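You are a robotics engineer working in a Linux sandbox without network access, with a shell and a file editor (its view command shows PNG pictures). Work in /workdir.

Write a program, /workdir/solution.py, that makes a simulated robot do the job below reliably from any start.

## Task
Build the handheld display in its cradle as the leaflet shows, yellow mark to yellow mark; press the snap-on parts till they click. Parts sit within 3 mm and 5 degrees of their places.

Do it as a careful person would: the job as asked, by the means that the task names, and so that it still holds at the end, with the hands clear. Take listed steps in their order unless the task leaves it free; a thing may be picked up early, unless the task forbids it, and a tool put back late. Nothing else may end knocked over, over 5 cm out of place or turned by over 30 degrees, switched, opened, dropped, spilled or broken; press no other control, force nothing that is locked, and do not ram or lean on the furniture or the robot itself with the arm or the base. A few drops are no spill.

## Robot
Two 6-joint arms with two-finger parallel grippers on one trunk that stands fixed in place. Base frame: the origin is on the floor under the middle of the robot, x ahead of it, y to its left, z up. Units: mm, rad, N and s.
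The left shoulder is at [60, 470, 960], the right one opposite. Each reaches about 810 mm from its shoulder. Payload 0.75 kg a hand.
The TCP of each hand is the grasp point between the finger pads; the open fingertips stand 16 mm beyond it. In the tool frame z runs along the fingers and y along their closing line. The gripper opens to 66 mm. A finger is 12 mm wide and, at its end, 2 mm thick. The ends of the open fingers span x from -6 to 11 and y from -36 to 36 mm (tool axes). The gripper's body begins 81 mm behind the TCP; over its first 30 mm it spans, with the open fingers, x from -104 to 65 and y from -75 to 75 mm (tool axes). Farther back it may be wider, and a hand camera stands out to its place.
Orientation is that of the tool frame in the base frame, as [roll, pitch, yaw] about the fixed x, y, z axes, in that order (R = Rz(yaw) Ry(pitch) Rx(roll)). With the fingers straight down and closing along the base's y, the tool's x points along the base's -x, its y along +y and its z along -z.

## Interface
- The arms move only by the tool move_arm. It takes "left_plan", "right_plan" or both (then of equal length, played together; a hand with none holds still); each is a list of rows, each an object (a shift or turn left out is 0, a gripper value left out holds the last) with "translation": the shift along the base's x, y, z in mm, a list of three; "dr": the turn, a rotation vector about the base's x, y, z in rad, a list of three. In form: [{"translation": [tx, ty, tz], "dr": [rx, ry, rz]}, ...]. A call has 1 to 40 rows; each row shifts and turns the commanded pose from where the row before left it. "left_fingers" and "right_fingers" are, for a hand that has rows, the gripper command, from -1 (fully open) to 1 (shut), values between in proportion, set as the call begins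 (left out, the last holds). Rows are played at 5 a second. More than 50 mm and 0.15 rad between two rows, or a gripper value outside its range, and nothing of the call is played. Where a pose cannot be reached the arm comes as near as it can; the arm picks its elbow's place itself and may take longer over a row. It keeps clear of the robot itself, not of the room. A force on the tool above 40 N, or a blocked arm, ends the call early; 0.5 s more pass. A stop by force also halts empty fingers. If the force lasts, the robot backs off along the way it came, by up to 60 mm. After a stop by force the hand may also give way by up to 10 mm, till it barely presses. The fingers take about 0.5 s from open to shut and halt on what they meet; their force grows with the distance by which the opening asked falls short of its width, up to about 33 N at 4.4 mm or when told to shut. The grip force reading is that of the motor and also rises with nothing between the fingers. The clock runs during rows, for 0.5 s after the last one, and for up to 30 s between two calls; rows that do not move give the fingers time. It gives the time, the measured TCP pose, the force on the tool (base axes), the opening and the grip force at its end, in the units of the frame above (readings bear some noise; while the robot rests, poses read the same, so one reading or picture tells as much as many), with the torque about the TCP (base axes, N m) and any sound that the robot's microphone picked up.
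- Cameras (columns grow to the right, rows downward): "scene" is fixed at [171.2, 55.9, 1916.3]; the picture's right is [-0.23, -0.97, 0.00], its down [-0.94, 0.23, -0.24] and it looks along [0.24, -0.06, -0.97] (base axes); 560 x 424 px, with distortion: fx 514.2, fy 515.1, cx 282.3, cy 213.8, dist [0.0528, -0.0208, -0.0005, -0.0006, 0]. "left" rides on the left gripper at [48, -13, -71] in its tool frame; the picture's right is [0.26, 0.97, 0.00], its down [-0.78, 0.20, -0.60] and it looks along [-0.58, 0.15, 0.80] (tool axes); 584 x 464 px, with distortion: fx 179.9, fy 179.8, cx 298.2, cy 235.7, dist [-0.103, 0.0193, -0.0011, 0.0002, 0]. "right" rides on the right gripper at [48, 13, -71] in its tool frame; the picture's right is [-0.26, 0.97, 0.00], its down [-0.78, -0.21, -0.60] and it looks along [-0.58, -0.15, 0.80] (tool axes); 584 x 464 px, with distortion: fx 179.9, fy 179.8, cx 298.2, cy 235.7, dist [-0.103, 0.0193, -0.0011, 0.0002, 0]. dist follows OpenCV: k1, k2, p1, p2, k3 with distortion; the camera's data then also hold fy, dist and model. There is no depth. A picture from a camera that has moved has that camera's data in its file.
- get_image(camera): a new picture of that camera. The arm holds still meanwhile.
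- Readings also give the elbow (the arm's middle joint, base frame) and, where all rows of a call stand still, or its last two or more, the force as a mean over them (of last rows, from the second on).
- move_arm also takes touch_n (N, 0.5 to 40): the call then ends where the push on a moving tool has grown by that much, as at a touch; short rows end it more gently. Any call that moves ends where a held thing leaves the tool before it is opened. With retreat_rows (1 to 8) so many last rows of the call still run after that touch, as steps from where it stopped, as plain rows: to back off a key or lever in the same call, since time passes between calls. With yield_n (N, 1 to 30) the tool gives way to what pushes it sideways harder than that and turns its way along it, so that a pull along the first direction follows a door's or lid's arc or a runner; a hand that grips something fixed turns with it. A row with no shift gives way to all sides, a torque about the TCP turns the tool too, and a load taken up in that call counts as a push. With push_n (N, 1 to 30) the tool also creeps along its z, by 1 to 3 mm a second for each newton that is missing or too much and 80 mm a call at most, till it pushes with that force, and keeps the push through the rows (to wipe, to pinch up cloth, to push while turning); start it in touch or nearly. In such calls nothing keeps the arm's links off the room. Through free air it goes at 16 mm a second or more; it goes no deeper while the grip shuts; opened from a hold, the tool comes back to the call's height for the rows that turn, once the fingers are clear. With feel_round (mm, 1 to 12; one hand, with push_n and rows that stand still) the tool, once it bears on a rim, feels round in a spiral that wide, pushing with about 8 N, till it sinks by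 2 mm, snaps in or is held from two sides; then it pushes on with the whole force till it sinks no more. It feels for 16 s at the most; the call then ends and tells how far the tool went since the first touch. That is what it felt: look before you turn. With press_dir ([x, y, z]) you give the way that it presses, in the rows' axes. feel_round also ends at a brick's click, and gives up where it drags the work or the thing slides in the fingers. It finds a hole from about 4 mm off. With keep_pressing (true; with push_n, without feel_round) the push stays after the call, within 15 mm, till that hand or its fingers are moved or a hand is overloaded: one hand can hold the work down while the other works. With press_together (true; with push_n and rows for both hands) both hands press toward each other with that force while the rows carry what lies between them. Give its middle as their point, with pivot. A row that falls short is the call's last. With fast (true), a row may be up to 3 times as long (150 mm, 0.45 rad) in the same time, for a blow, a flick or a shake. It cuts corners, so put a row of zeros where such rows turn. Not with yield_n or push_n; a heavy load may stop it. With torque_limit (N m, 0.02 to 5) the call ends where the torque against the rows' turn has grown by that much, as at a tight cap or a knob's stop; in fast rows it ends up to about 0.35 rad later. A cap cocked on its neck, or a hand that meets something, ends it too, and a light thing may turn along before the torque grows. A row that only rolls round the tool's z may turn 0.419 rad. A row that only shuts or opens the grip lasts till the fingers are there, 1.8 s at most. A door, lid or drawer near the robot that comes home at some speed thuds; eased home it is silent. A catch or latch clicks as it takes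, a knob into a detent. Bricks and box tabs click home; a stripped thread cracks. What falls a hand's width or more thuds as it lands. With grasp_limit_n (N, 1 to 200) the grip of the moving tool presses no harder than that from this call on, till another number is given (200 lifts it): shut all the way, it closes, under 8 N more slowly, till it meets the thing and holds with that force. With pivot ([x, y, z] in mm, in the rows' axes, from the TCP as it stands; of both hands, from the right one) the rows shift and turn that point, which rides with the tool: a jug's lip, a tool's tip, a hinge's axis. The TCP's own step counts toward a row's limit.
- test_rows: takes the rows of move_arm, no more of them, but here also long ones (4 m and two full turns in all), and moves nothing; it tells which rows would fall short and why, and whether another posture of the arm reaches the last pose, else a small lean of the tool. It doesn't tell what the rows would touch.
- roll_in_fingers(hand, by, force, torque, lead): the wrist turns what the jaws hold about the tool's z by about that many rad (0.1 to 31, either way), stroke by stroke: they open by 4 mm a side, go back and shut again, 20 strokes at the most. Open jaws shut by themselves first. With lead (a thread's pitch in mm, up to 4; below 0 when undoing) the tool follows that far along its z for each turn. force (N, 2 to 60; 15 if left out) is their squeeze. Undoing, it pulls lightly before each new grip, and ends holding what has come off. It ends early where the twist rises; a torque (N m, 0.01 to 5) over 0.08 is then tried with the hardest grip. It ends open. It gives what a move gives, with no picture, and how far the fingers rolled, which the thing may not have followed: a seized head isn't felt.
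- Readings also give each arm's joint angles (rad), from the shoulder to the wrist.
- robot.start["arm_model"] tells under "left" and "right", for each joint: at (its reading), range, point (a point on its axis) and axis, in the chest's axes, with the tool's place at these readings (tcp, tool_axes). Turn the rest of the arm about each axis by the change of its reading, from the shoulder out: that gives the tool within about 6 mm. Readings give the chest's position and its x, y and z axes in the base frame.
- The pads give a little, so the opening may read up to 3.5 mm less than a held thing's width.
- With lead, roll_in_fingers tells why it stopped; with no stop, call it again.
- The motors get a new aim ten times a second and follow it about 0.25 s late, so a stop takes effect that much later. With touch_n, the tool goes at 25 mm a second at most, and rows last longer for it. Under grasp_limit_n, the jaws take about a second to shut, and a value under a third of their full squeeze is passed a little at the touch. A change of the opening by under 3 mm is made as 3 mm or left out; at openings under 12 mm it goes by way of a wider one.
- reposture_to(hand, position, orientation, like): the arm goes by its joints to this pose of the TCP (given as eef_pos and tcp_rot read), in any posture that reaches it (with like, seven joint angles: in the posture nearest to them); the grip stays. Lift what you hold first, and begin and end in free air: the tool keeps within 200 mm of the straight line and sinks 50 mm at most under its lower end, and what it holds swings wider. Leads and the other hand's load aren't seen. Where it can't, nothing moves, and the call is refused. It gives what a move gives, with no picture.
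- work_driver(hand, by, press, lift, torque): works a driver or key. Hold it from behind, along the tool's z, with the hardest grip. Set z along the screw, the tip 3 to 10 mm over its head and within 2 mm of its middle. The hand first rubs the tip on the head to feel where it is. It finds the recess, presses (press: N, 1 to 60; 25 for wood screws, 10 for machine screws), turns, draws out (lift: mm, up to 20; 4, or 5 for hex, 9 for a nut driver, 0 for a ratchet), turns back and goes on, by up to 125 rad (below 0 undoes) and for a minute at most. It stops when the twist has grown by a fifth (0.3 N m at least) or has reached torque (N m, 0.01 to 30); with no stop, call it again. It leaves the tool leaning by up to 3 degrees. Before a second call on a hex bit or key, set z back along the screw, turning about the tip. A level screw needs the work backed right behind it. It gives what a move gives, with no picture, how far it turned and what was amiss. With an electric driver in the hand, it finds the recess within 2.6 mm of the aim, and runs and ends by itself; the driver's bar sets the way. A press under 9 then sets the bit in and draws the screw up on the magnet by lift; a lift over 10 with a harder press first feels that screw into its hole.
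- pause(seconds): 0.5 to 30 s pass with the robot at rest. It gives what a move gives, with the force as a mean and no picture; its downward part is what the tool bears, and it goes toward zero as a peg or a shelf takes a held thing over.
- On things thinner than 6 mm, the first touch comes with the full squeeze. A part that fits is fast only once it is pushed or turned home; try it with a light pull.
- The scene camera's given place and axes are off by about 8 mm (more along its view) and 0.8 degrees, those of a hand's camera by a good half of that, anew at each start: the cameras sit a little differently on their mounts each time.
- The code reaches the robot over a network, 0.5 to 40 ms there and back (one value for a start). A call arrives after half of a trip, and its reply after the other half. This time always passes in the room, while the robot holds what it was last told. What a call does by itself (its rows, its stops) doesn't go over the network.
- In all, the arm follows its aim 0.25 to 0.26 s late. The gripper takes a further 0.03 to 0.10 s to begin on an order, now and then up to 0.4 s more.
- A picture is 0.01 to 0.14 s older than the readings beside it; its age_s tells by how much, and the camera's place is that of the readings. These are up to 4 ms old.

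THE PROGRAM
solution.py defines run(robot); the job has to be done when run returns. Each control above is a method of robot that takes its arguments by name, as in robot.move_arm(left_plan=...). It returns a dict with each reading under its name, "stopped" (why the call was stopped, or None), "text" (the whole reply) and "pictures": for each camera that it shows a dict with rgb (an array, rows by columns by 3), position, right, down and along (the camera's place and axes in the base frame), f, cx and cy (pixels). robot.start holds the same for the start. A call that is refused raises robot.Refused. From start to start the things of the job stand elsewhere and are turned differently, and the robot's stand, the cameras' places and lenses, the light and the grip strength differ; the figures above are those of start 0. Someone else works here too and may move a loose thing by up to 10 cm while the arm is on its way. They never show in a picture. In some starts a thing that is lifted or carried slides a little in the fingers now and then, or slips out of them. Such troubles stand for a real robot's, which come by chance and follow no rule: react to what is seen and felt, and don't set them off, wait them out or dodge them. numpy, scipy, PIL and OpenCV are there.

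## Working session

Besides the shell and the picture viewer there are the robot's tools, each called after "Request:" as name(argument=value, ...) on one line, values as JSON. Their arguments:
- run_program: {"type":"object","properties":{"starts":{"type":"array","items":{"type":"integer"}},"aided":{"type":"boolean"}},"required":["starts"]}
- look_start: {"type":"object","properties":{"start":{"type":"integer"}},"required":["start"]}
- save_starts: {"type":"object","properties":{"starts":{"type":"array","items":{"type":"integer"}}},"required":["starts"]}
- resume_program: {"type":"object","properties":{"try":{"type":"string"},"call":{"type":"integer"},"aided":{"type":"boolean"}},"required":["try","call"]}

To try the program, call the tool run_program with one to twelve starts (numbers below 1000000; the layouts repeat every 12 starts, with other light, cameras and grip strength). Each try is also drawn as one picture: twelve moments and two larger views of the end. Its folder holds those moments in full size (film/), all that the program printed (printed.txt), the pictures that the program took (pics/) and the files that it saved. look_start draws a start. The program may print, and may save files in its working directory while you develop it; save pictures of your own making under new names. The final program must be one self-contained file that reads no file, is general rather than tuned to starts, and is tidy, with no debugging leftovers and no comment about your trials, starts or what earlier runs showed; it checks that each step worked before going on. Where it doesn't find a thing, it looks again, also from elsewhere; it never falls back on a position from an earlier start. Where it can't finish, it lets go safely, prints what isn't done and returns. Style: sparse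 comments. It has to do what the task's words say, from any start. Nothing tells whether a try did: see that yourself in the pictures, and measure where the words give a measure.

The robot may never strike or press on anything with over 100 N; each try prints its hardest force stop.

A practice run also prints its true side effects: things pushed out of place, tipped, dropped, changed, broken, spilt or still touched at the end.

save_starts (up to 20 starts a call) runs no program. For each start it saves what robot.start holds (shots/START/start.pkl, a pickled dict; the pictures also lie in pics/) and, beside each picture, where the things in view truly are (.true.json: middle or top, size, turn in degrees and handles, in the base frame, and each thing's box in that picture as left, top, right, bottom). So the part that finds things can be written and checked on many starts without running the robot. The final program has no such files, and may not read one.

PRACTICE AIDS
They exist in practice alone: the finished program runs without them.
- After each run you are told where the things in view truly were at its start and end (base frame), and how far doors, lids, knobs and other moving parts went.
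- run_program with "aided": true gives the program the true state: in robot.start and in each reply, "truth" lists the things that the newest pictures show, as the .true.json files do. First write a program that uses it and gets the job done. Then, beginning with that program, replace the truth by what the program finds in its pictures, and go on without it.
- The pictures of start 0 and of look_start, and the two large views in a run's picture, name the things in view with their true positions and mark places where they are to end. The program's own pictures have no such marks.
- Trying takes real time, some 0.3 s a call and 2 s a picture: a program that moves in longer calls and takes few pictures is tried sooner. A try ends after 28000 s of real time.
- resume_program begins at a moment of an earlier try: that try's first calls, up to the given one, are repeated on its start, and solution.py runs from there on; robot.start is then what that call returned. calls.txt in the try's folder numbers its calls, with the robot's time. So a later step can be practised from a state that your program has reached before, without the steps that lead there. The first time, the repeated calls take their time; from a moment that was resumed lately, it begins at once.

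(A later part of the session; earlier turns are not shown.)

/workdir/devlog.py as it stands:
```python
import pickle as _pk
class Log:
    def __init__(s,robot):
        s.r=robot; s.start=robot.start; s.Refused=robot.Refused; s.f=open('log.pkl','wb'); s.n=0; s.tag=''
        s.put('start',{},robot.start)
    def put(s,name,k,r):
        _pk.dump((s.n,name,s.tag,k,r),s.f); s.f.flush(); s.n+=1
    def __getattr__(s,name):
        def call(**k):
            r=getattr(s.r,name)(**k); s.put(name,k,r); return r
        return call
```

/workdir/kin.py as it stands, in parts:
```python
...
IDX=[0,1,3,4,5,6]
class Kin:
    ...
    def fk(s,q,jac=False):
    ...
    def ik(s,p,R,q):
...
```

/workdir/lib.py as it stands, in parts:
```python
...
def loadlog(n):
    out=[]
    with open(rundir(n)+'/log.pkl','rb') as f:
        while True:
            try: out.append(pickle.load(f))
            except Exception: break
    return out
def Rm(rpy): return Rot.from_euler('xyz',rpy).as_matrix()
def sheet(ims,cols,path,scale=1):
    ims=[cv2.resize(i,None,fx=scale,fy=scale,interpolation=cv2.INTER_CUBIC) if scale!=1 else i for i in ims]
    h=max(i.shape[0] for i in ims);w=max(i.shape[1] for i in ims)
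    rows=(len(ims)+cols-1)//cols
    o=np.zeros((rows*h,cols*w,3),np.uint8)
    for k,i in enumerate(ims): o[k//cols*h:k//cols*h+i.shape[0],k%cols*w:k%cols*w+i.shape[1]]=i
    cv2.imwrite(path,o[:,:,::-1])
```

Request:
run_program(starts=[0])

```text
start 0: the program ran to its end; ended at 124 s after 117 calls; force stops 0; side effects: none; picture: runs/005_start0/film.png
truly, at the start (base frame, mm): back shell middle [356.0, -126.0, 752.0], turned -111.0 degrees; round speaker middle [441.0, -402.0, 745.0], turned -122.0 degrees; white spacer middle [631.0, -244.0, 752.0], turned -87.0 degrees; white spacer middle [634.0, -296.0, 752.0], turned -87.0 degrees; white spacer middle [636.0, -348.0, 752.0], turned -87.0 degrees; white spacer middle [639.0, -400.0, 752.0], turned -87.0 degrees; circuit board middle [342.0, 342.0, 771.0], turned -100.0 degrees; light guide middle [434.0, 365.0, 758.0], turned -105.0 degrees; diffuser middle [414.0, 275.0, 757.0], turned -102.0 degrees; black screen middle [395.0, 185.0, 758.0], turned -99.0 degrees; battery middle [372.0, -347.0, 745.0], turned -84.0 degrees; backlight frame middle [311.0, 200.0, 763.0], turned -102.0 degrees; steel bezel middle [497.0, 257.0, 756.0], turned -102.0 degrees; front cover middle [475.0, -222.0, 751.0], turned -102.0 degrees; red key cap middle [681.0, -241.0, 752.0], turned -87.0 degrees; yellow key cap middle [684.0, -293.0, 752.0], turned -87.0 degrees
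truly, at the end (base frame, mm): back shell middle [356.0, -126.0, 752.0], turned -111.0 degrees; round speaker middle [441.0, -402.0, 745.0], turned -122.0 degrees; white spacer middle [631.0, -244.0, 752.0], turned -87.0 degrees; white spacer middle [634.0, -296.0, 752.0], turned -87.0 degrees; white spacer middle [636.0, -348.0, 752.0], turned -87.0 degrees; white spacer middle [639.0, -400.0, 752.0], turned -87.0 degrees; circuit board middle [318.0, 276.0, 766.0], turned -24.0 degrees; light guide middle [434.0, 365.0, 758.0], turned -105.0 degrees; diffuser middle [414.0, 275.0, 757.0], turned -102.0 degrees; black screen middle [395.0, 185.0, 758.0], turned -99.0 degrees; battery middle [372.0, -347.0, 745.0], turned -84.0 degrees; backlight frame middle [311.0, 200.0, 763.0], turned -102.0 degrees; steel bezel middle [497.0, 257.0, 756.0], turned -102.0 degrees; front cover middle [475.0, -222.0, 751.0], turned -102.0 degrees; red key cap middle [681.0, -241.0, 752.0], turned -87.0 degrees; yellow key cap middle [684.0, -293.0, 752.0], turned -87.0 degrees
```

```bash
cd /workdir; python3 -c "
from lib import *
L=loadlog(5)
P=[(n,tag,list(r['pictures'].values())[0]) for n,name,tag,a,r in L if name=='get_image']
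for i,(n,t,p) in enumerate(P): print(i,n,t,p['position'],end='; ')
sheet([p['rgb'] for n,t,p in P[:9]],3,'tmp/a.png')
sheet([p['rgb'] for n,t,p in P[9:18]],3,'tmp/b.png')
sheet([p['rgb'] for n,t,p in P[18:27]],3,'tmp/c.png')
sheet([p['rgb'] for n,t,p in P[27:]],3,'tmp/d.png')
"
```

```text
0 6 cradle [526.3 -36.5 887.3]; 1 9 cradle [511.3   4.6 888. ]; 2 13 shell [ 366.4 -143.9  901.4]; 3 16 shell [384.8 -83.4 902.3]; 4 19 cover [ 491.2 -227.6  901.1]; 5 22 battery [ 394.7 -336.1  894.3]; 6 25 speaker [ 462.  -390.8  887.9]; 7 29 cradle [396.9  -8.1 831.3]; 8 32 cradle [380.5  41.9 826.9]; 9 36 shell [ 237.2 -113.   844.9]; 10 39 shell [258.  -54.4 845.2]; 11 42 cover [ 362.1 -198.9  845.8]; 12 45 battery [ 264.5 -304.3  837.8]; 13 48 speaker [ 333.3 -359.4  832.2]; 14 52 small [ 516.2 -266.8  820.7]; 15 55 small [ 526.7 -357.5  825.2]; 16 61 board [349.7 293.8 910.6]; 17 64 board [363.9 354.2 918.2]; 18 67 guide [449.5 346.6 901.2]; 19 70 diffuser [432.2 255.1 910.9]; 20 73 bezel [513.6 238.1 902. ]; 21 76 screen [412.4 165.5 911. ]; 22 79 frame [328.4 181.5 916. ]; 23 84 board [238.4 272.8 859.1]; 24 87 board [250.4 334.  865.1]; 25 90 guide [325.7 326.6 848.4]; 26 93 diffuser [306.2 235.8 846. ]; 27 96 bezel [387.2 218.5 846.5]; 28 99 screen [287.1 146.3 855.6]; 29 102 frame [202.5 160.2 858.2]; 30 107 board [264.8 470.7 822.6]; 31 110 frame [235.3 296.  821.3]; 32 113 screen [318.7 281.9 813.3]; 33 116 bezel [418.6 353.3 811.3]; 
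```

View /workdir/tmp/a.png

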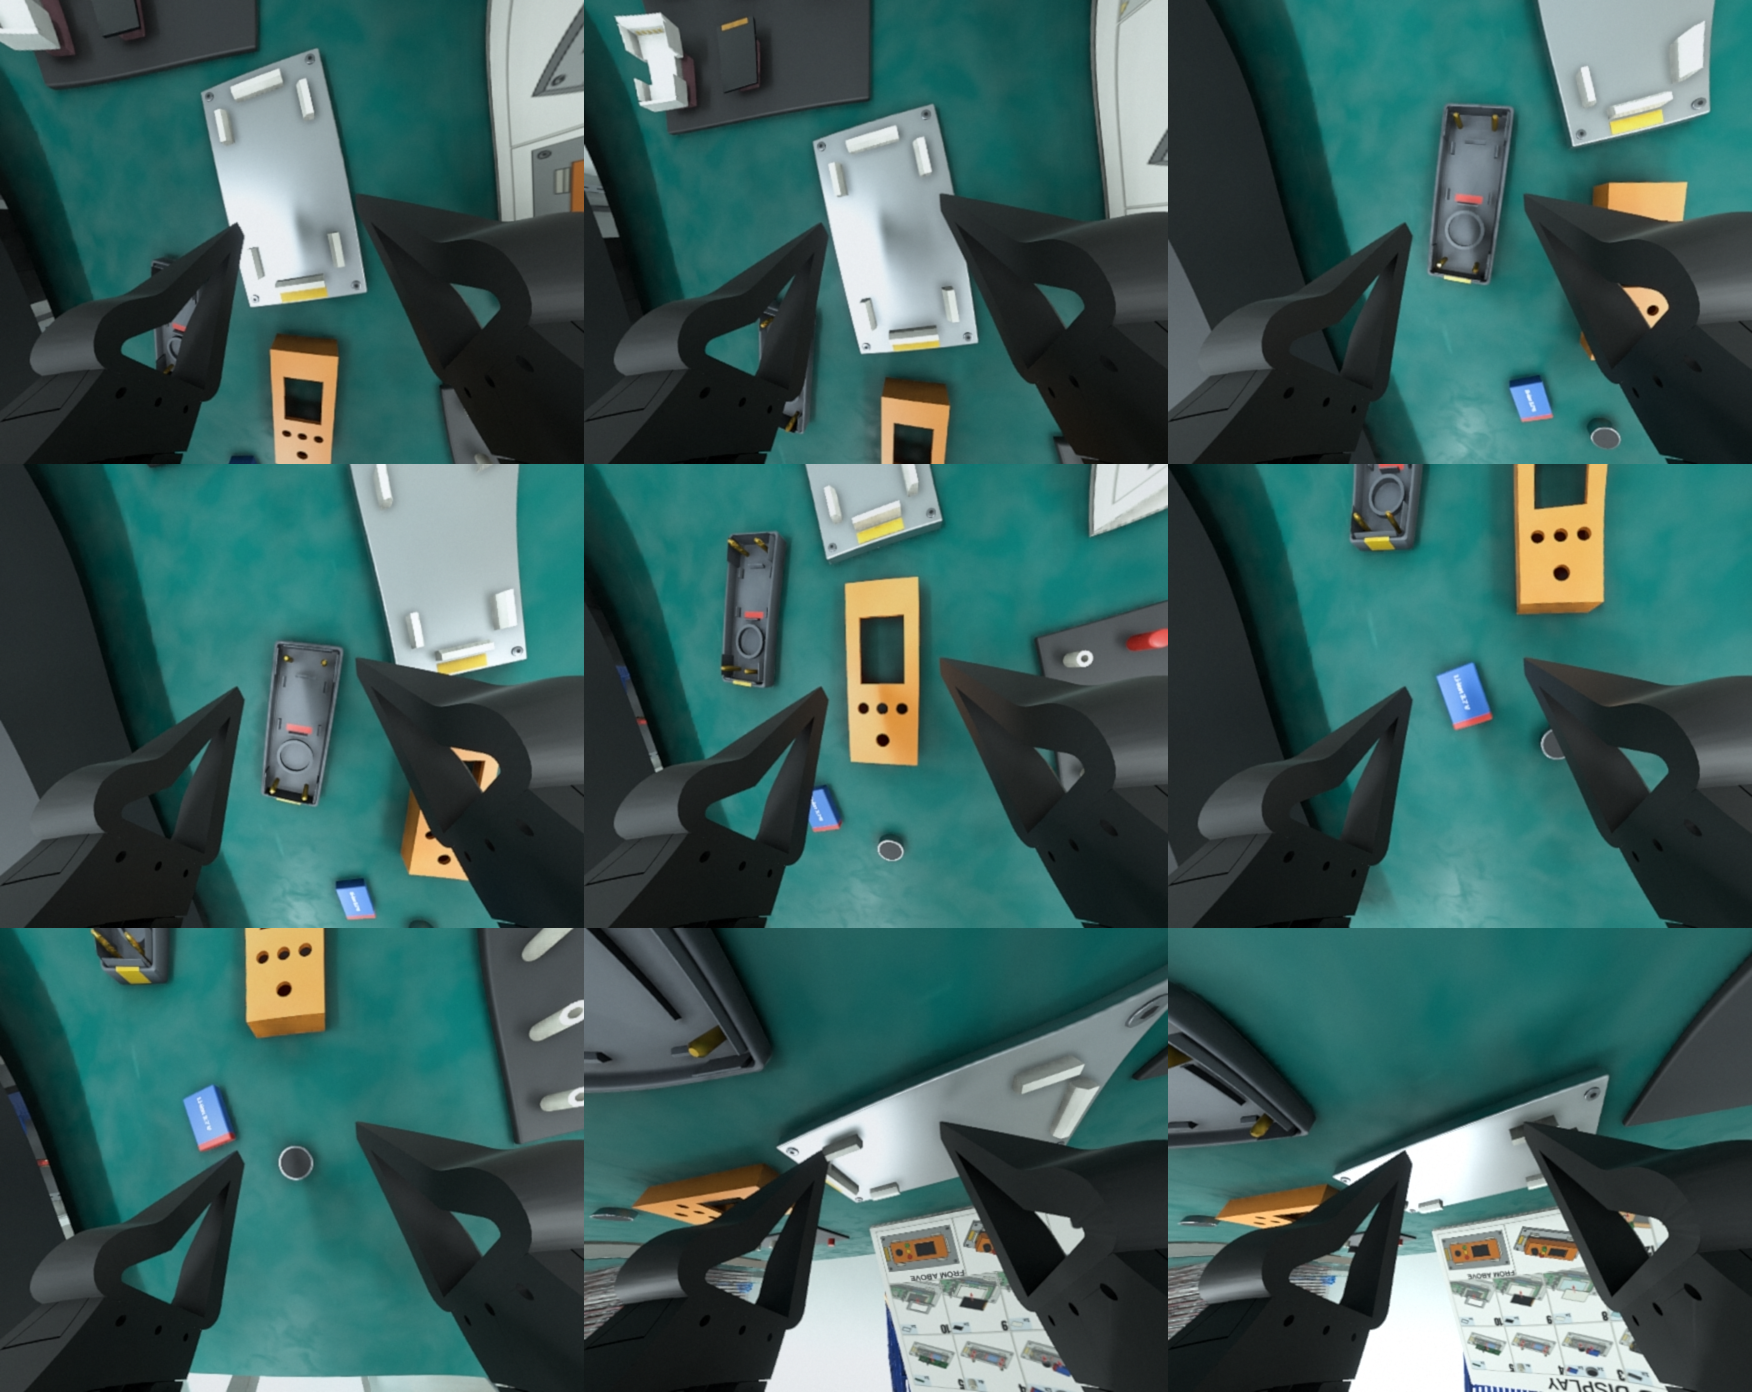

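View /workdir/tmp/b.png

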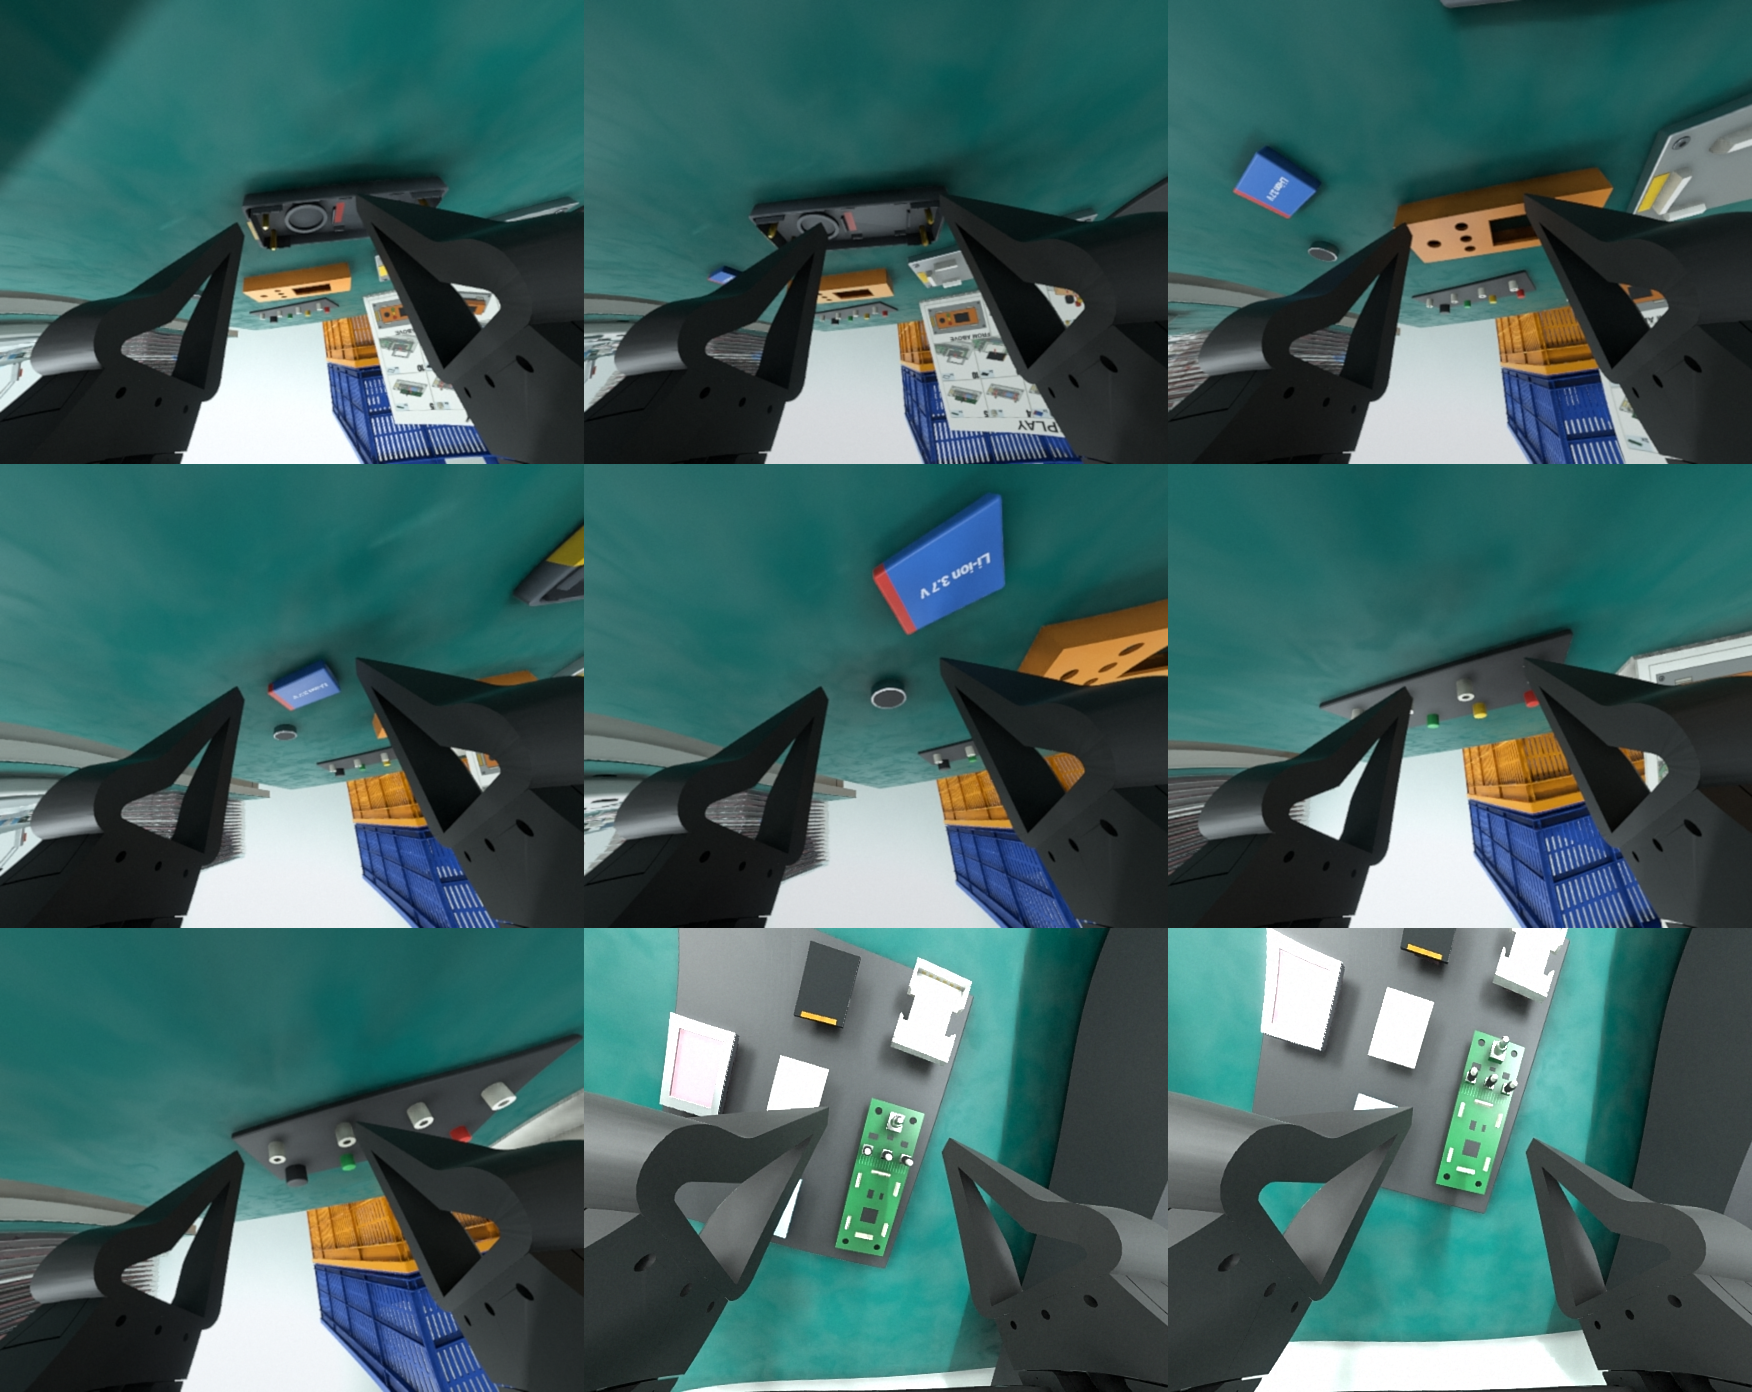

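View /workdir/tmp/c.png

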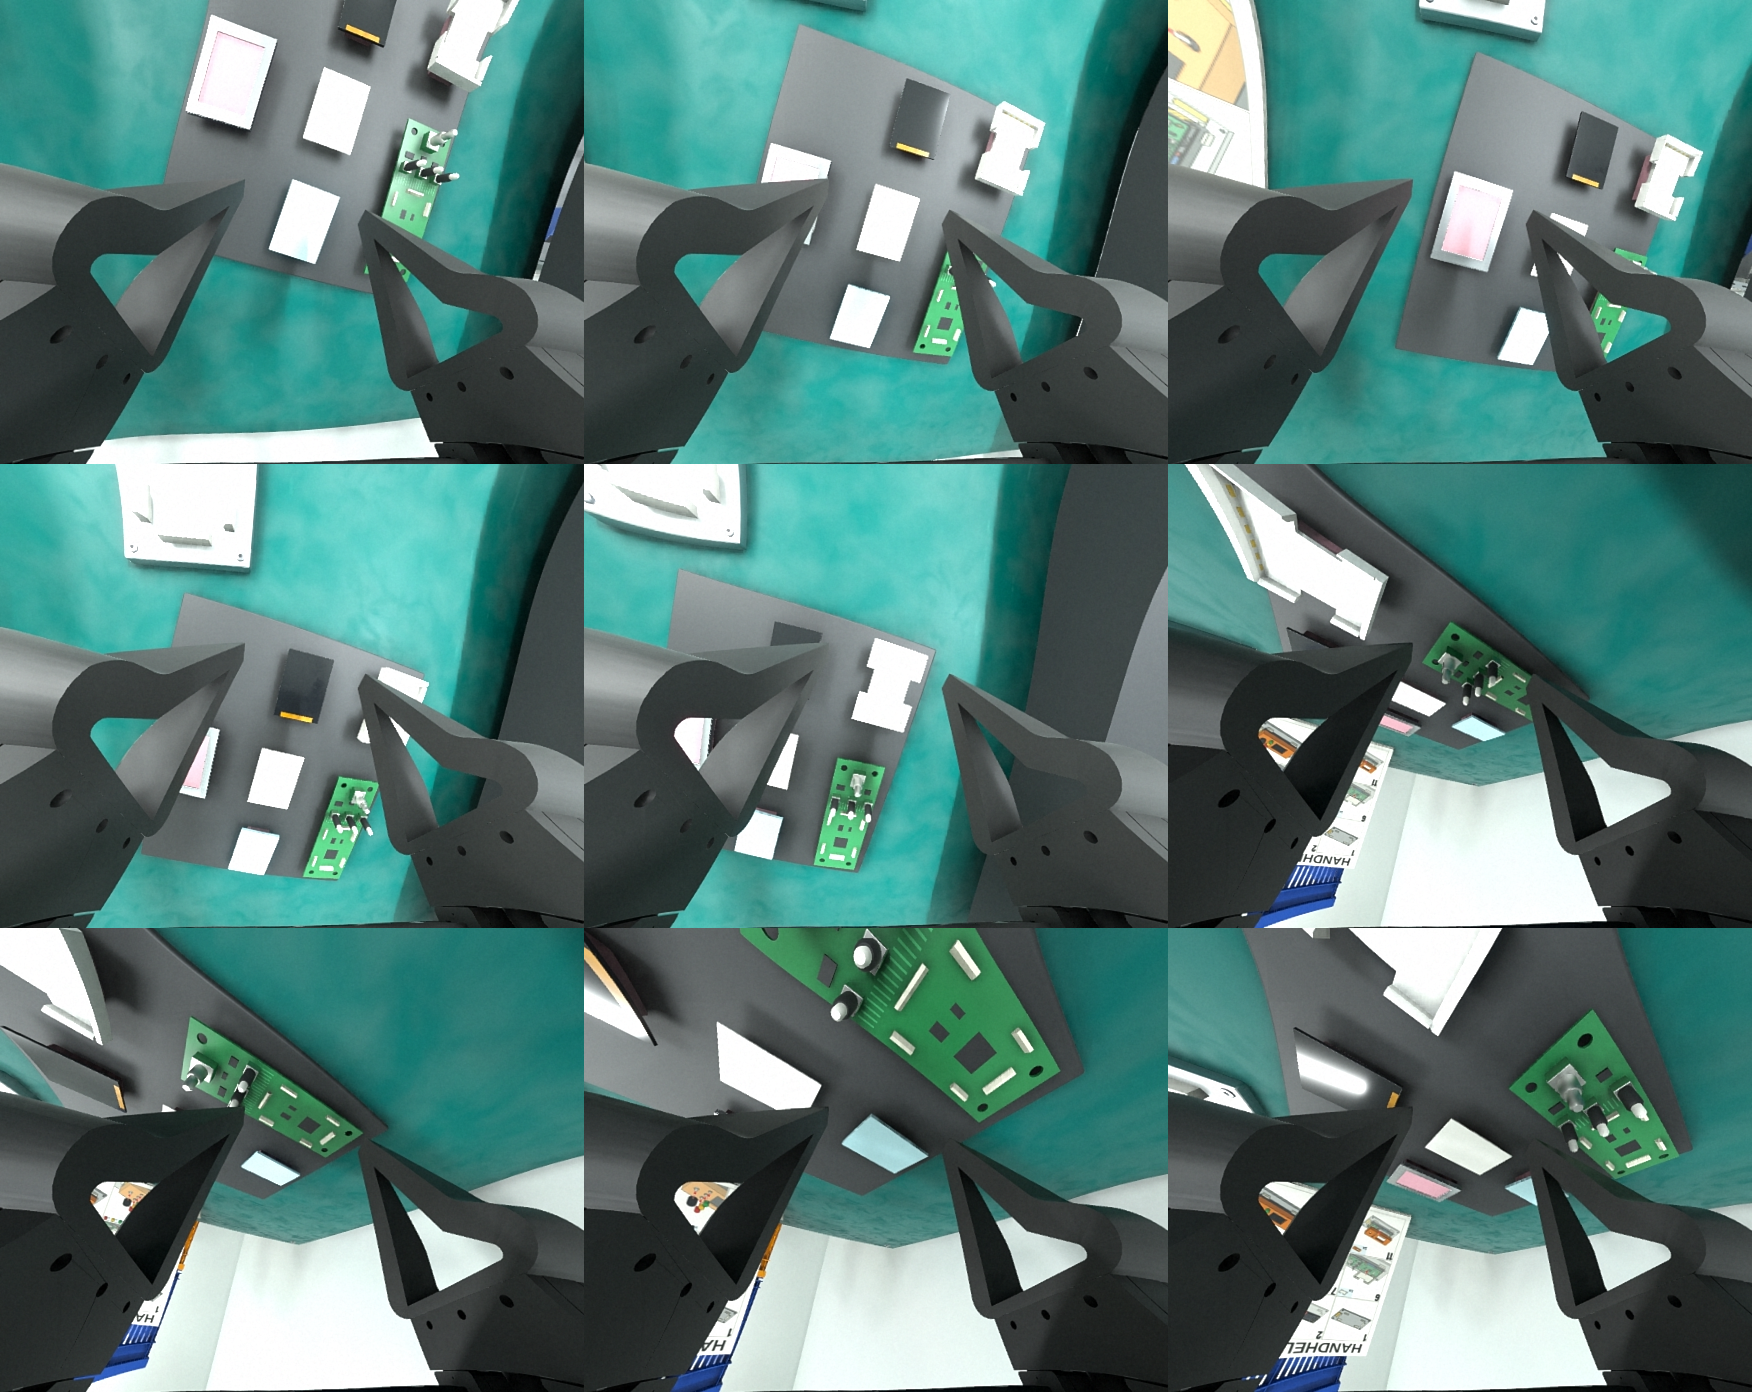

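View /workdir/tmp/d.png

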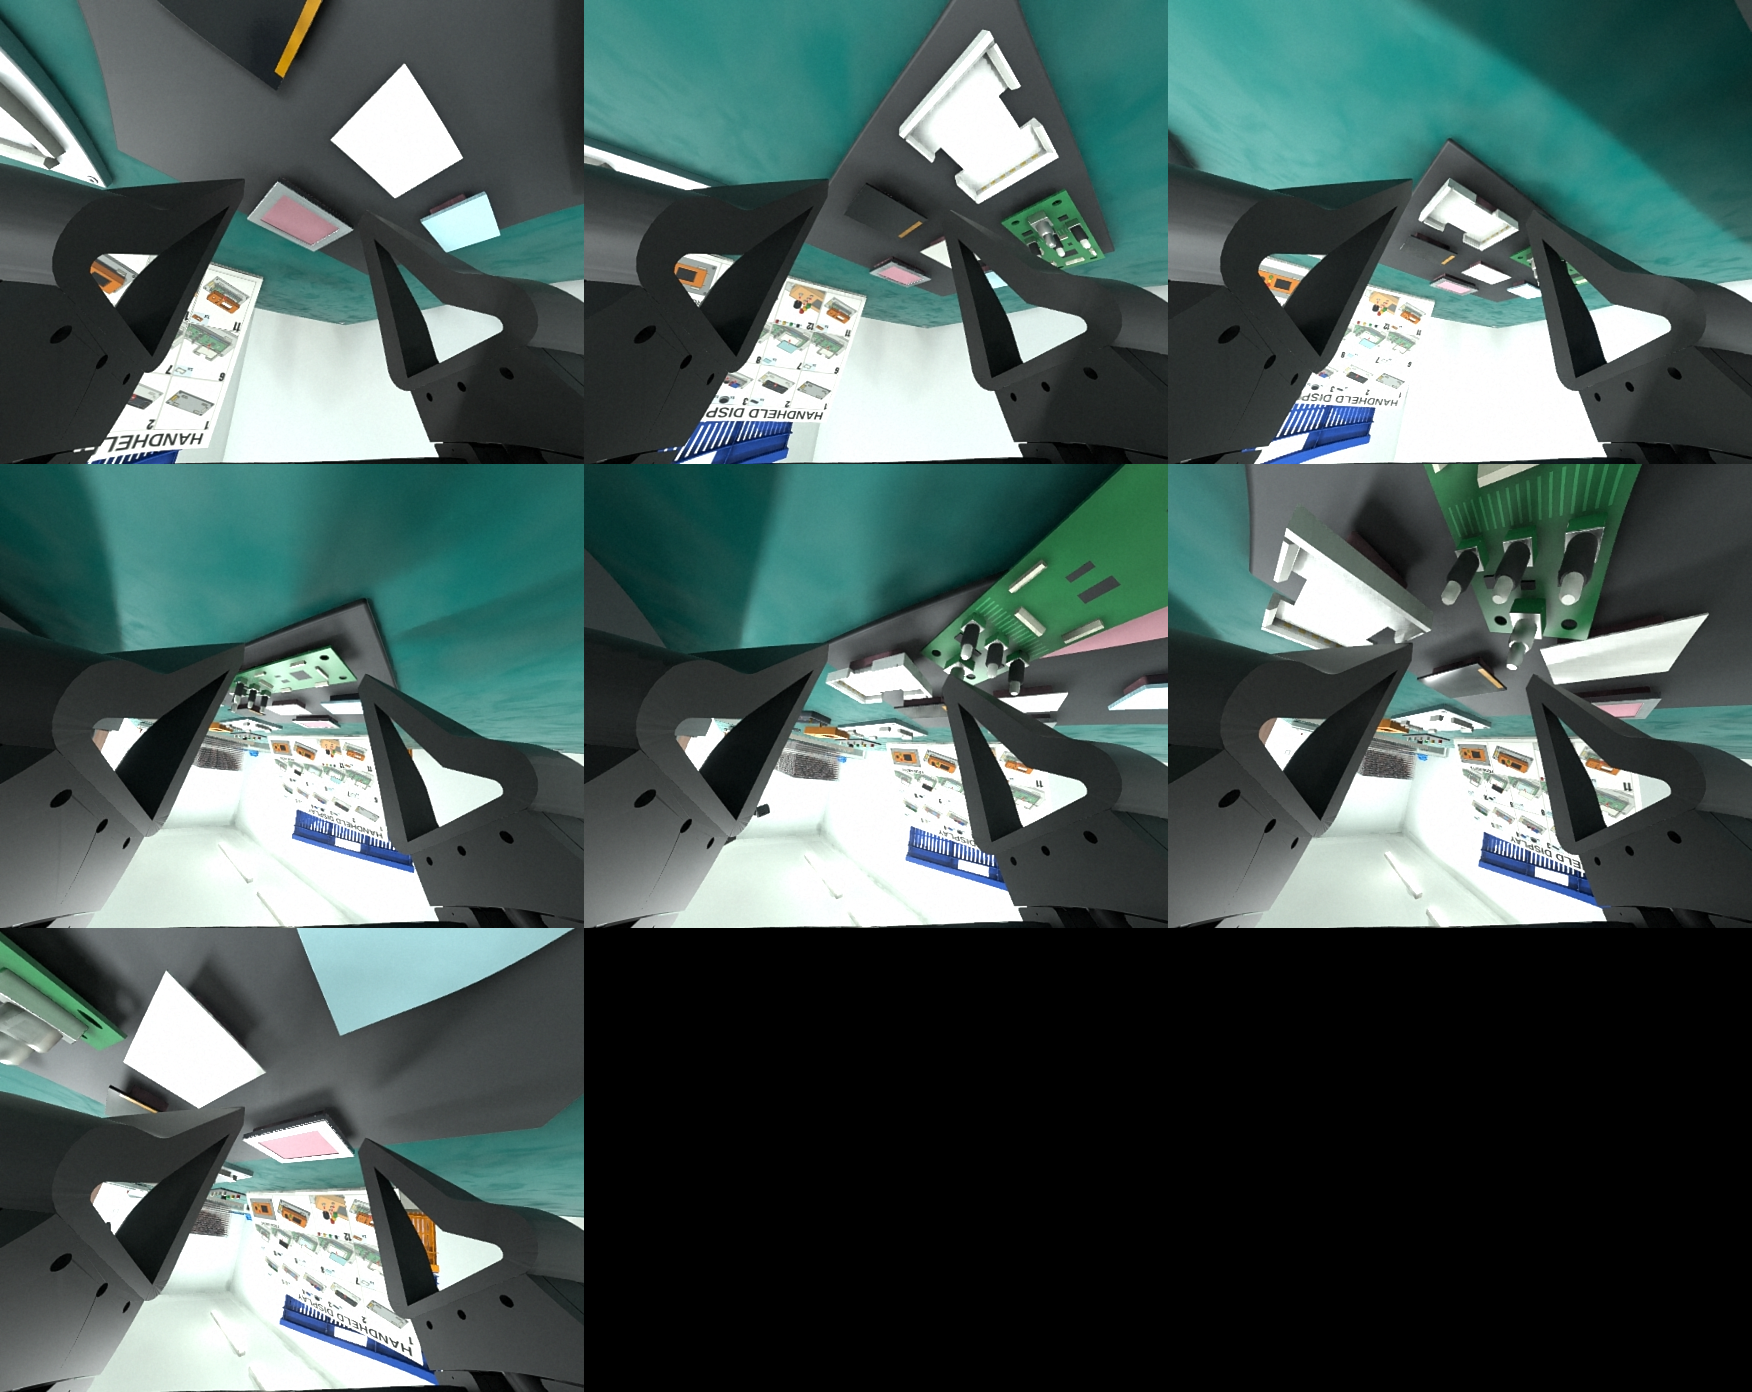

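```bash
cd /workdir; python3 -c "
from lib import *
ims=[]
for i in range(12):
    for h in ('left','right'):
        a=cv2.imread(f'shots/{i}/pics/000_{h}.png')[:,:,::-1]
        g=cv2.cvtColor(a,cv2.COLOR_RGB2GRAY).astype(np.float32)
        g1=cv2.GaussianBlur(g,(0,0),1.0)
        m=np.hypot(cv2.Sobel(g,-1,1,0),cv2.Sobel(g,-1,0,1));m1=np.hypot(cv2.Sobel(g1,-1,1,0),cv2.Sobel(g1,-1,0,1))
        k=m1>np.percentile(m1,99)
        print(i,h,'sharp %.2f'%np.median(m[k]/m1[k]),'mean %.0f sat %.2f'%(g.mean(),(g>250).mean()),'noise %.2f'%np.median(np.abs(g-g1)),end=' | ')
        if h=='left': ims.append(a)
    print()
sheet(ims,4,'tmp/a.png',0.7)
"
```

```text
0 left sharp 1.54 mean 114 sat 0.12 noise 0.82 | 0 right sharp 1.36 mean 93 sat 0.00 noise 0.58 | 
1 left sharp 1.58 mean 62 sat 0.00 noise 1.09 | 1 right sharp 1.41 mean 94 sat 0.01 noise 0.50 | 
2 left sharp 1.31 mean 81 sat 0.00 noise 1.05 | 2 right sharp 1.40 mean 64 sat 0.00 noise 0.64 | 
3 left sharp 1.33 mean 95 sat 0.03 noise 0.82 | 3 right sharp 1.42 mean 85 sat 0.00 noise 0.50 | 
4 left sharp 1.43 mean 91 sat 0.02 noise 0.47 | 4 right sharp 1.56 mean 92 sat 0.00 noise 0.65 | 
5 left sharp 1.57 mean 81 sat 0.00 noise 0.91 | 5 right sharp 1.42 mean 106 sat 0.06 noise 0.63 | 
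6 left sharp 1.33 mean 96 sat 0.01 noise 0.63 | 6 right sharp 1.29 mean 101 sat 0.00 noise 1.42 | 
7 left sharp 1.27 mean 66 sat 0.00 noise 0.50 | 7 right sharp 1.33 mean 88 sat 0.00 noise 1.15 | 
8 left sharp 1.43 mean 86 sat 0.00 noise 0.54 | 8 right sharp 1.28 mean 84 sat 0.00 noise 0.87 | 
9 left sharp 1.35 mean 83 sat 0.00 noise 0.52 | 9 right sharp 1.39 mean 89 sat 0.00 noise 0.71 | 
10 left sharp 1.36 mean 70 sat 0.00 noise 0.58 | 10 right sharp 1.31 mean 91 sat 0.00 noise 0.66 | 
11 left sharp 1.28 mean 89 sat 0.00 noise 1.21 | 11 right sharp 1.30 mean 90 sat 0.02 noise 0.59 | 
```

View /workdir/tmp/a.png

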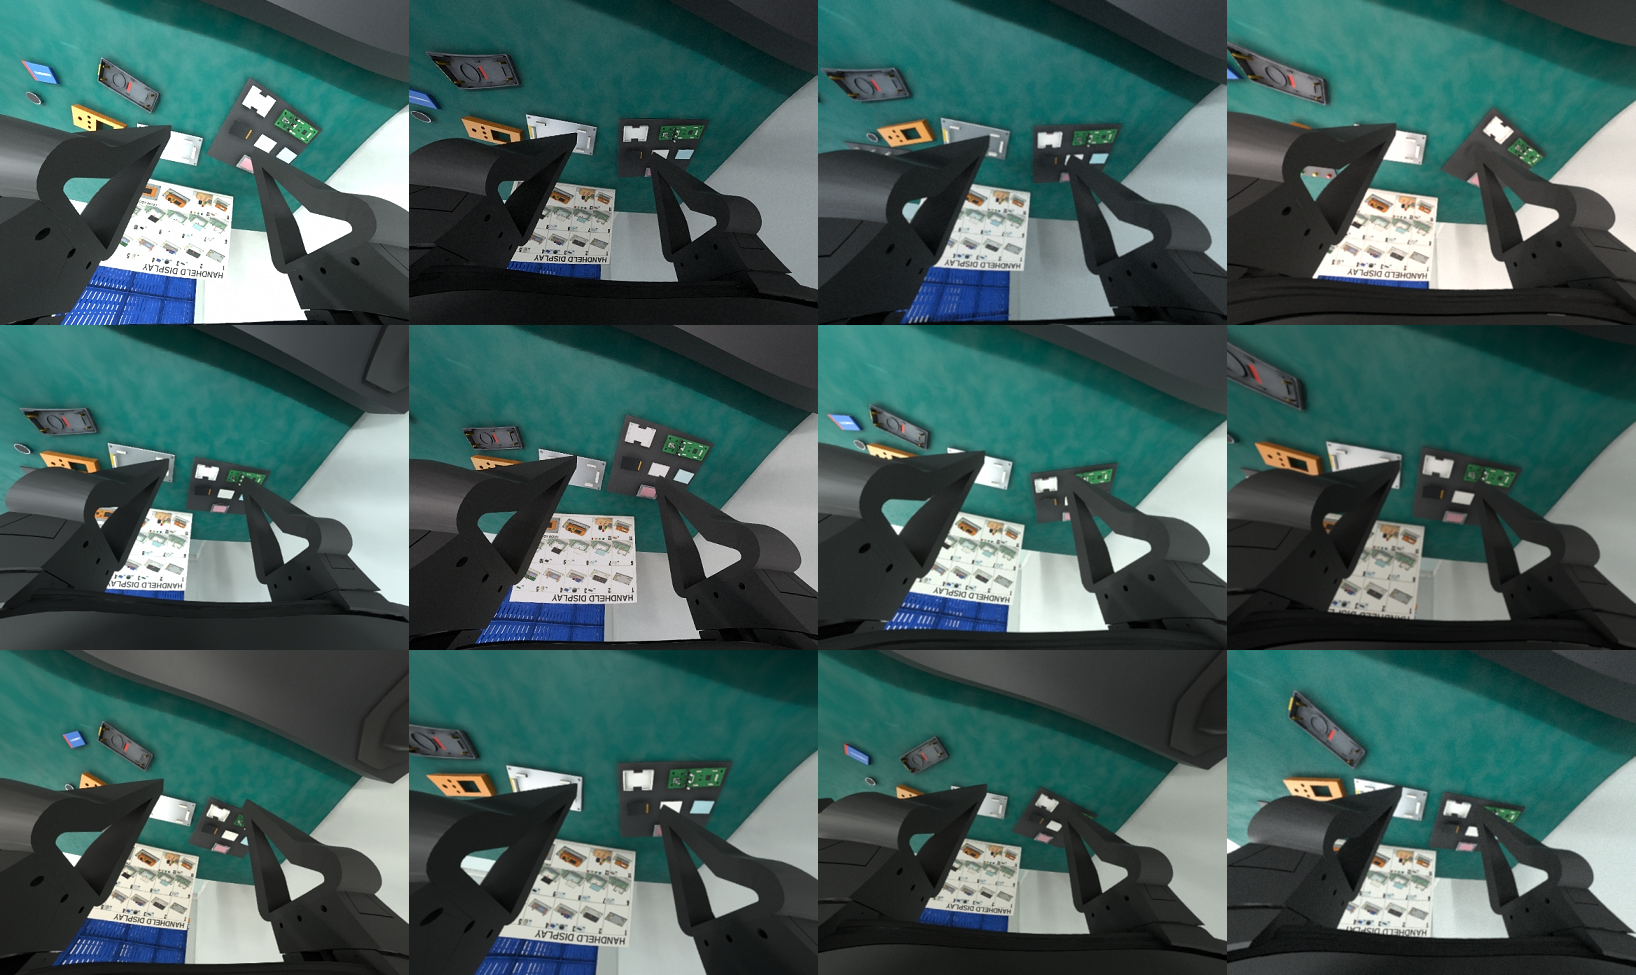

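```bash
cd /workdir; python3 -c "
from lib import *
np.set_printoptions(precision=2,suppress=True,linewidth=200)
for i in range(12):
    d=pickle.load(open(f'shots/{i}/start.pkl','rb'))
    for h in ('left','right'):
        c=d['pictures'][h];R=Rm(d[h+'_tcp_rot']);p=np.array(d[h+'_eef_pos'])
        print(i,h[0],np.round(R.T@(c['position']-p),1),R.T@c['along'],R.T@c['right'],c['f'],end=' | ')
    print()
"
```

```text
0 l [ 48.7 -12.9 -71.2] [-0.58  0.15  0.8 ] [0.26 0.97 0.  ] 179.9 | 0 r [ 48.7  12.9 -70.9] [-0.58 -0.15  0.8 ] [-0.26  0.97  0.  ] 179.9 | 
1 l [ 48.1 -12.1 -71. ] [-0.58  0.15  0.8 ] [ 0.26  0.97 -0.  ] 179.9 | 1 r [ 48.1  13.9 -70.9] [-0.58 -0.15  0.8 ] [-0.25  0.97  0.  ] 179.9 | 
2 l [ 47.8 -12.  -70.9] [-0.58  0.15  0.8 ] [0.26 0.97 0.  ] 179.9 | 2 r [ 47.3  13.7 -71.3] [-0.58 -0.15  0.8 ] [-0.26  0.97  0.  ] 179.9 | 
3 l [ 48.8 -13.2 -71. ] [-0.58  0.15  0.8 ] [ 0.26  0.97 -0.  ] 179.9 | 3 r [ 49.1  12.7 -71.2] [-0.58 -0.15  0.8 ] [-0.26  0.97  0.  ] 179.9 | 
4 l [ 47.7 -13.1 -71.1] [-0.58  0.15  0.8 ] [ 0.25  0.97 -0.  ] 179.9 | 4 r [ 47.8  12.4 -71.4] [-0.57 -0.15  0.8 ] [-0.26  0.97  0.  ] 179.9 | 
5 l [ 48.9 -13.1 -71.3] [-0.58  0.15  0.8 ] [0.26 0.97 0.  ] 179.9 | 5 r [ 49.6  12.7 -71.6] [-0.58 -0.15  0.8 ] [-0.26  0.97  0.  ] 179.9 | 
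6 l [ 48.7 -12.9 -71.2] [-0.58  0.15  0.8 ] [0.25 0.97 0.  ] 179.9 | 6 r [ 49.1  12.9 -71.3] [-0.58 -0.15  0.8 ] [-0.26  0.97  0.  ] 179.9 | 
7 l [ 48.5 -12.3 -71.1] [-0.58  0.15  0.8 ] [ 0.25  0.97 -0.  ] 179.9 | 7 r [ 48.5  13.2 -71.1] [-0.58 -0.15  0.8 ] [-0.26  0.97 -0.  ] 179.9 | 
8 l [ 48.6 -12.9 -71.1] [-0.58  0.15  0.8 ] [0.26 0.97 0.  ] 179.9 | 8 r [ 48.9  12.4 -71.2] [-0.58 -0.15  0.8 ] [-0.25  0.97 -0.  ] 179.9 | 
9 l [ 47.5 -12.9 -71.2] [-0.58  0.15  0.8 ] [ 0.26  0.97 -0.  ] 179.9 | 9 r [ 47.6  12.1 -71.3] [-0.58 -0.15  0.8 ] [-0.26  0.97  0.  ] 179.9 | 
10 l [ 48.2 -12.2 -71.4] [-0.58  0.15  0.8 ] [ 0.26  0.97 -0.  ] 179.9 | 10 r [ 48.5  13.8 -71.3] [-0.58 -0.15  0.8 ] [-0.26  0.97 -0.  ] 179.9 | 
11 l [ 48.4 -13.1 -71.1] [-0.58  0.15  0.8 ] [0.26 0.97 0.  ] 179.9 | 11 r [ 48.4  11.8 -71.2] [-0.58 -0.15  0.8 ] [-0.25  0.97  0.  ] 179.9 | 
```

Request:
save_starts(starts=[12,13,14,15,16,17,18,19,20,21,22,23,24,25,26,27,28,29,30,31])

```text
shots/12: start.pkl, pics/000_scene.true.json, pics/000_right.true.json, pics/000_left.true.json
shots/13: start.pkl, pics/000_scene.true.json, pics/000_right.true.json, pics/000_left.true.json
shots/14: start.pkl, pics/000_scene.true.json, pics/000_right.true.json, pics/000_left.true.json
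shots/15: start.pkl, pics/000_scene.true.json, pics/000_right.true.json, pics/000_left.true.json
shots/16: start.pkl, pics/000_scene.true.json, pics/000_right.true.json, pics/000_left.true.json
shots/17: start.pkl, pics/000_scene.true.json, pics/000_right.true.json, pics/000_left.true.json
shots/18: start.pkl, pics/000_scene.true.json, pics/000_right.true.json, pics/000_left.true.json
shots/19: start.pkl, pics/000_scene.true.json, pics/000_right.true.json, pics/000_left.true.json
shots/20: start.pkl, pics/000_scene.true.json, pics/000_right.true.json, pics/000_left.true.json
shots/21: start.pkl, pics/000_scene.true.json, pics/000_right.true.json, pics/000_left.true.json
shots/22: start.pkl, pics/000_scene.true.json, pics/000_right.true.json, pics/000_left.true.json
shots/23: start.pkl, pics/000_scene.true.json, pics/000_right.true.json, pics/000_left.true.json
shots/24: start.pkl, pics/000_scene.true.json, pics/000_right.true.json, pics/000_left.true.json
shots/25: start.pkl, pics/000_scene.true.json, pics/000_right.true.json, pics/000_left.true.json
shots/26: start.pkl, pics/000_scene.true.json, pics/000_right.true.json, pics/000_left.true.json
shots/27: start.pkl, pics/000_scene.true.json, pics/000_right.true.json, pics/000_left.true.json
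shots/28: start.pkl, pics/000_scene.true.json, pics/000_right.true.json, pics/000_left.true.json
shots/29: start.pkl, pics/000_scene.true.json, pics/000_right.true.json, pics/000_left.true.json
shots/30: start.pkl, pics/000_scene.true.json, pics/000_right.true.json, pics/000_left.true.json
shots/31: start.pkl, pics/000_scene.true.json, pics/000_right.true.json, pics/000_left.true.json
```

```bash
cd /workdir; cat > exp3.py <<'EOF'
def Rm(rpy): return Rot.from_euler('xyz',rpy).as_matrix()
DOWN=np.diag([-1.,1,-1])
def toolR(az,tilt):
    return Rot.from_euler('z',az+180,degrees=True).as_matrix()@Rot.from_euler('y',tilt,degrees=True).as_matrix()@DOWN
def run(robot):
    robot=Log(robot)
    h='right'
    k=Kin(robot.start,h)
    robot.move_arm(left_plan=[{'translation':[0,30,0]}]*8)
    p=np.array([490,-50,850.]);R=toolR(90,25)
    r=robot.reposture_to(hand=h,position=p.tolist(),orientation=Rot.from_matrix(R).as_euler('xyz').tolist())
    print(r['text'])
    print(robot.test_rows(right_plan=[{'translation':[0,300,0]}]))
    q=k.ik(p,R,np.array(r['right_joint angles'])[IDX])
    def step(dq,tag):
        p0,R0=k.fk(q); q[:]+=dq; p1,R1=k.fk(q)
        robot.tag=(tag,q.copy())
        return robot.move_arm(right_plan=[{'translation':(p1-p0).tolist(),'dr':Rot.from_matrix(R1@R0.T).as_rotvec().tolist()}])
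    for i in range(4): step(np.zeros(6),-1)
    for j in range(6):
        e=np.eye(6)[j]*0.005
        for sg,n in ((1,10),(-1,20),(1,20),(-1,10)):
            for i in range(n): step(e*sg,j)
EOF
cat devlog.py kin.py exp3.py > solution.py
```

```text
(no output)
```

Request:
run_program(starts=[4])

```text
start 4: the program ran to its end; ended at 264 s after 367 calls; force stops 0; side effects: none; picture: runs/007_start4/film.png
truly, at the start (base frame, mm): back shell middle [411.0, -209.0, 752.0], turned -76.0 degrees; round speaker middle [518.0, -354.0, 745.0], turned -91.0 degrees; white spacer middle [612.0, -226.0, 752.0], turned -90.0 degrees; white spacer middle [612.0, -278.0, 752.0], turned -90.0 degrees; white spacer middle [612.0, -330.0, 752.0], turned -90.0 degrees; white spacer middle [612.0, -382.0, 752.0], turned -90.0 degrees; circuit board middle [474.0, 340.0, 771.0], turned -86.0 degrees; light guide middle [558.0, 385.0, 758.0], turned -91.0 degrees; diffuser middle [561.0, 293.0, 757.0], turned -88.0 degrees; black screen middle [564.0, 201.0, 758.0], turned -85.0 degrees; battery middle [383.0, -391.0, 745.0], turned -115.0 degrees; backlight frame middle [479.0, 196.0, 763.0], turned -88.0 degrees; steel bezel middle [646.0, 296.0, 756.0], turned -88.0 degrees; front cover middle [543.0, -230.0, 751.0], turned -90.0 degrees; red key cap middle [662.0, -226.0, 752.0], turned -90.0 degrees; yellow key cap middle [662.0, -278.0, 752.0], turned -90.0 degrees
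truly, at the end (base frame, mm): back shell middle [411.0, -209.0, 752.0], turned -76.0 degrees; round speaker middle [518.0, -354.0, 745.0], turned -91.0 degrees; white spacer middle [612.0, -226.0, 752.0], turned -90.0 degrees; white spacer middle [612.0, -278.0, 752.0], turned -90.0 degrees; white spacer middle [612.0, -330.0, 752.0], turned -90.0 degrees; white spacer middle [612.0, -382.0, 752.0], turned -90.0 degrees; circuit board middle [474.0, 340.0, 771.0], turned -86.0 degrees; light guide middle [558.0, 385.0, 758.0], turned -91.0 degrees; diffuser middle [561.0, 293.0, 757.0], turned -88.0 degrees; black screen middle [564.0, 201.0, 758.0], turned -85.0 degrees; battery middle [383.0, -391.0, 745.0], turned -115.0 degrees; backlight frame middle [479.0, 196.0, 763.0], turned -88.0 degrees; steel bezel middle [646.0, 296.0, 756.0], turned -88.0 degrees; front cover middle [543.0, -230.0, 751.0], turned -90.0 degrees; red key cap middle [662.0, -226.0, 752.0], turned -90.0 degrees; yellow key cap middle [662.0, -278.0, 752.0], turned -90.0 degrees
clock: 3.7
left_eef_pos: [329.2, 374.0, 1044.7]
left_tcp_rot: [3.136, -0.017, -3.141]
left_contact_force: [5.3, -2.3, 2.1]
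left_ft_torque: [0.03, -0.03, -0.01]
left_gripper_width: 65.9
left_grip_force: 0.0
left_joint angles: [0.342, -0.227, 0.0, 1.869, 0.002, 1.518, 0.342]
left_elbow: [51.1, 473.2, 1266.0]
right_eef_pos: [484.3, -52.7, 841.2]
right_tcp_rot: [-3.126, -0.416, 1.578]
right_contact_force: [-9.9, -8.0, 0.8]
right_ft_torque: [-0.16, 0.1, 0.11]
right_gripper_width: 65.9
right_grip_force: 0.0
right_joint angles: [0.667, 0.822, 0.0, 1.075, 0.394, 1.026, 2.058]
right_elbow: [264.9, -309.1, 1121.1]
chest position: [-0.1, 0.0, 959.9]
chest axes: [[1.0, 0.0, 0.0], [0.0, 1.0, 0.0], [0.0, 0.0, 1.0]]
{'stopped': None, 'text': 'right hand would fall short: row 1 (row 1: joint 2 at its end (1 is at the shoulder); short by 214.0 mm and 0.0 rad; no clear posture reaches the last pose from here)', 'right hand would fall short': 'row 1 (row 1: joint 2 at its end (1 is at the shoulder); short by 214.0 mm and 0.0 rad; no clear posture reaches the last pose from here)', 'pictures': {}}
```

```bash
cd /workdir; python3 -c "import matplotlib; print(matplotlib.__version__)"; cat > plot3.py <<'EOF'
from lib import *; from kin import *
import matplotlib; matplotlib.use('Agg'); import matplotlib.pyplot as plt
import sys
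L=loadlog(int(sys.argv[1])); st=L[0][4]; k=Kin(st,'right')
J=[];QC=[];QM=[]
for n,name,tag,a,r in L[1:]:
    if not isinstance(tag,tuple): continue
    q=np.array(r['right_joint angles'])[IDX]
    J.append(tag[0]);QC.append(tag[1]);QM.append(k.ik(np.array(r['right_eef_pos']),Rm(r['right_tcp_rot']),q))
J=np.array(J);QC=np.array(QC);QM=np.array(QM)
f,ax=plt.subplots(6,1,figsize=(16,12))
for j in range(6):
    ax[j].plot((QC[:,j]-QC[0,j])*1000,'.-',ms=3);ax[j].plot((QM[:,j]-QC[0,j])*1000,'.-',ms=3);ax[j].grid()
plt.tight_layout();plt.savefig('tmp/a.png')
EOF
python3 plot3.py 6
```

```text
Traceback (most recent call last):
  File "<string>", line 1, in <module>
    import matplotlib; print(matplotlib.__version__)
    ^^^^^^^^^^^^^^^^^
ModuleNotFoundError: No module named 'matplotlib'
Traceback (most recent call last):
  File "/workdir/plot3.py", line 2, in <module>
    import matplotlib; matplotlib.use('Agg'); import matplotlib.pyplot as plt
    ^^^^^^^^^^^^^^^^^
ModuleNotFoundError: No module named 'matplotlib'
```

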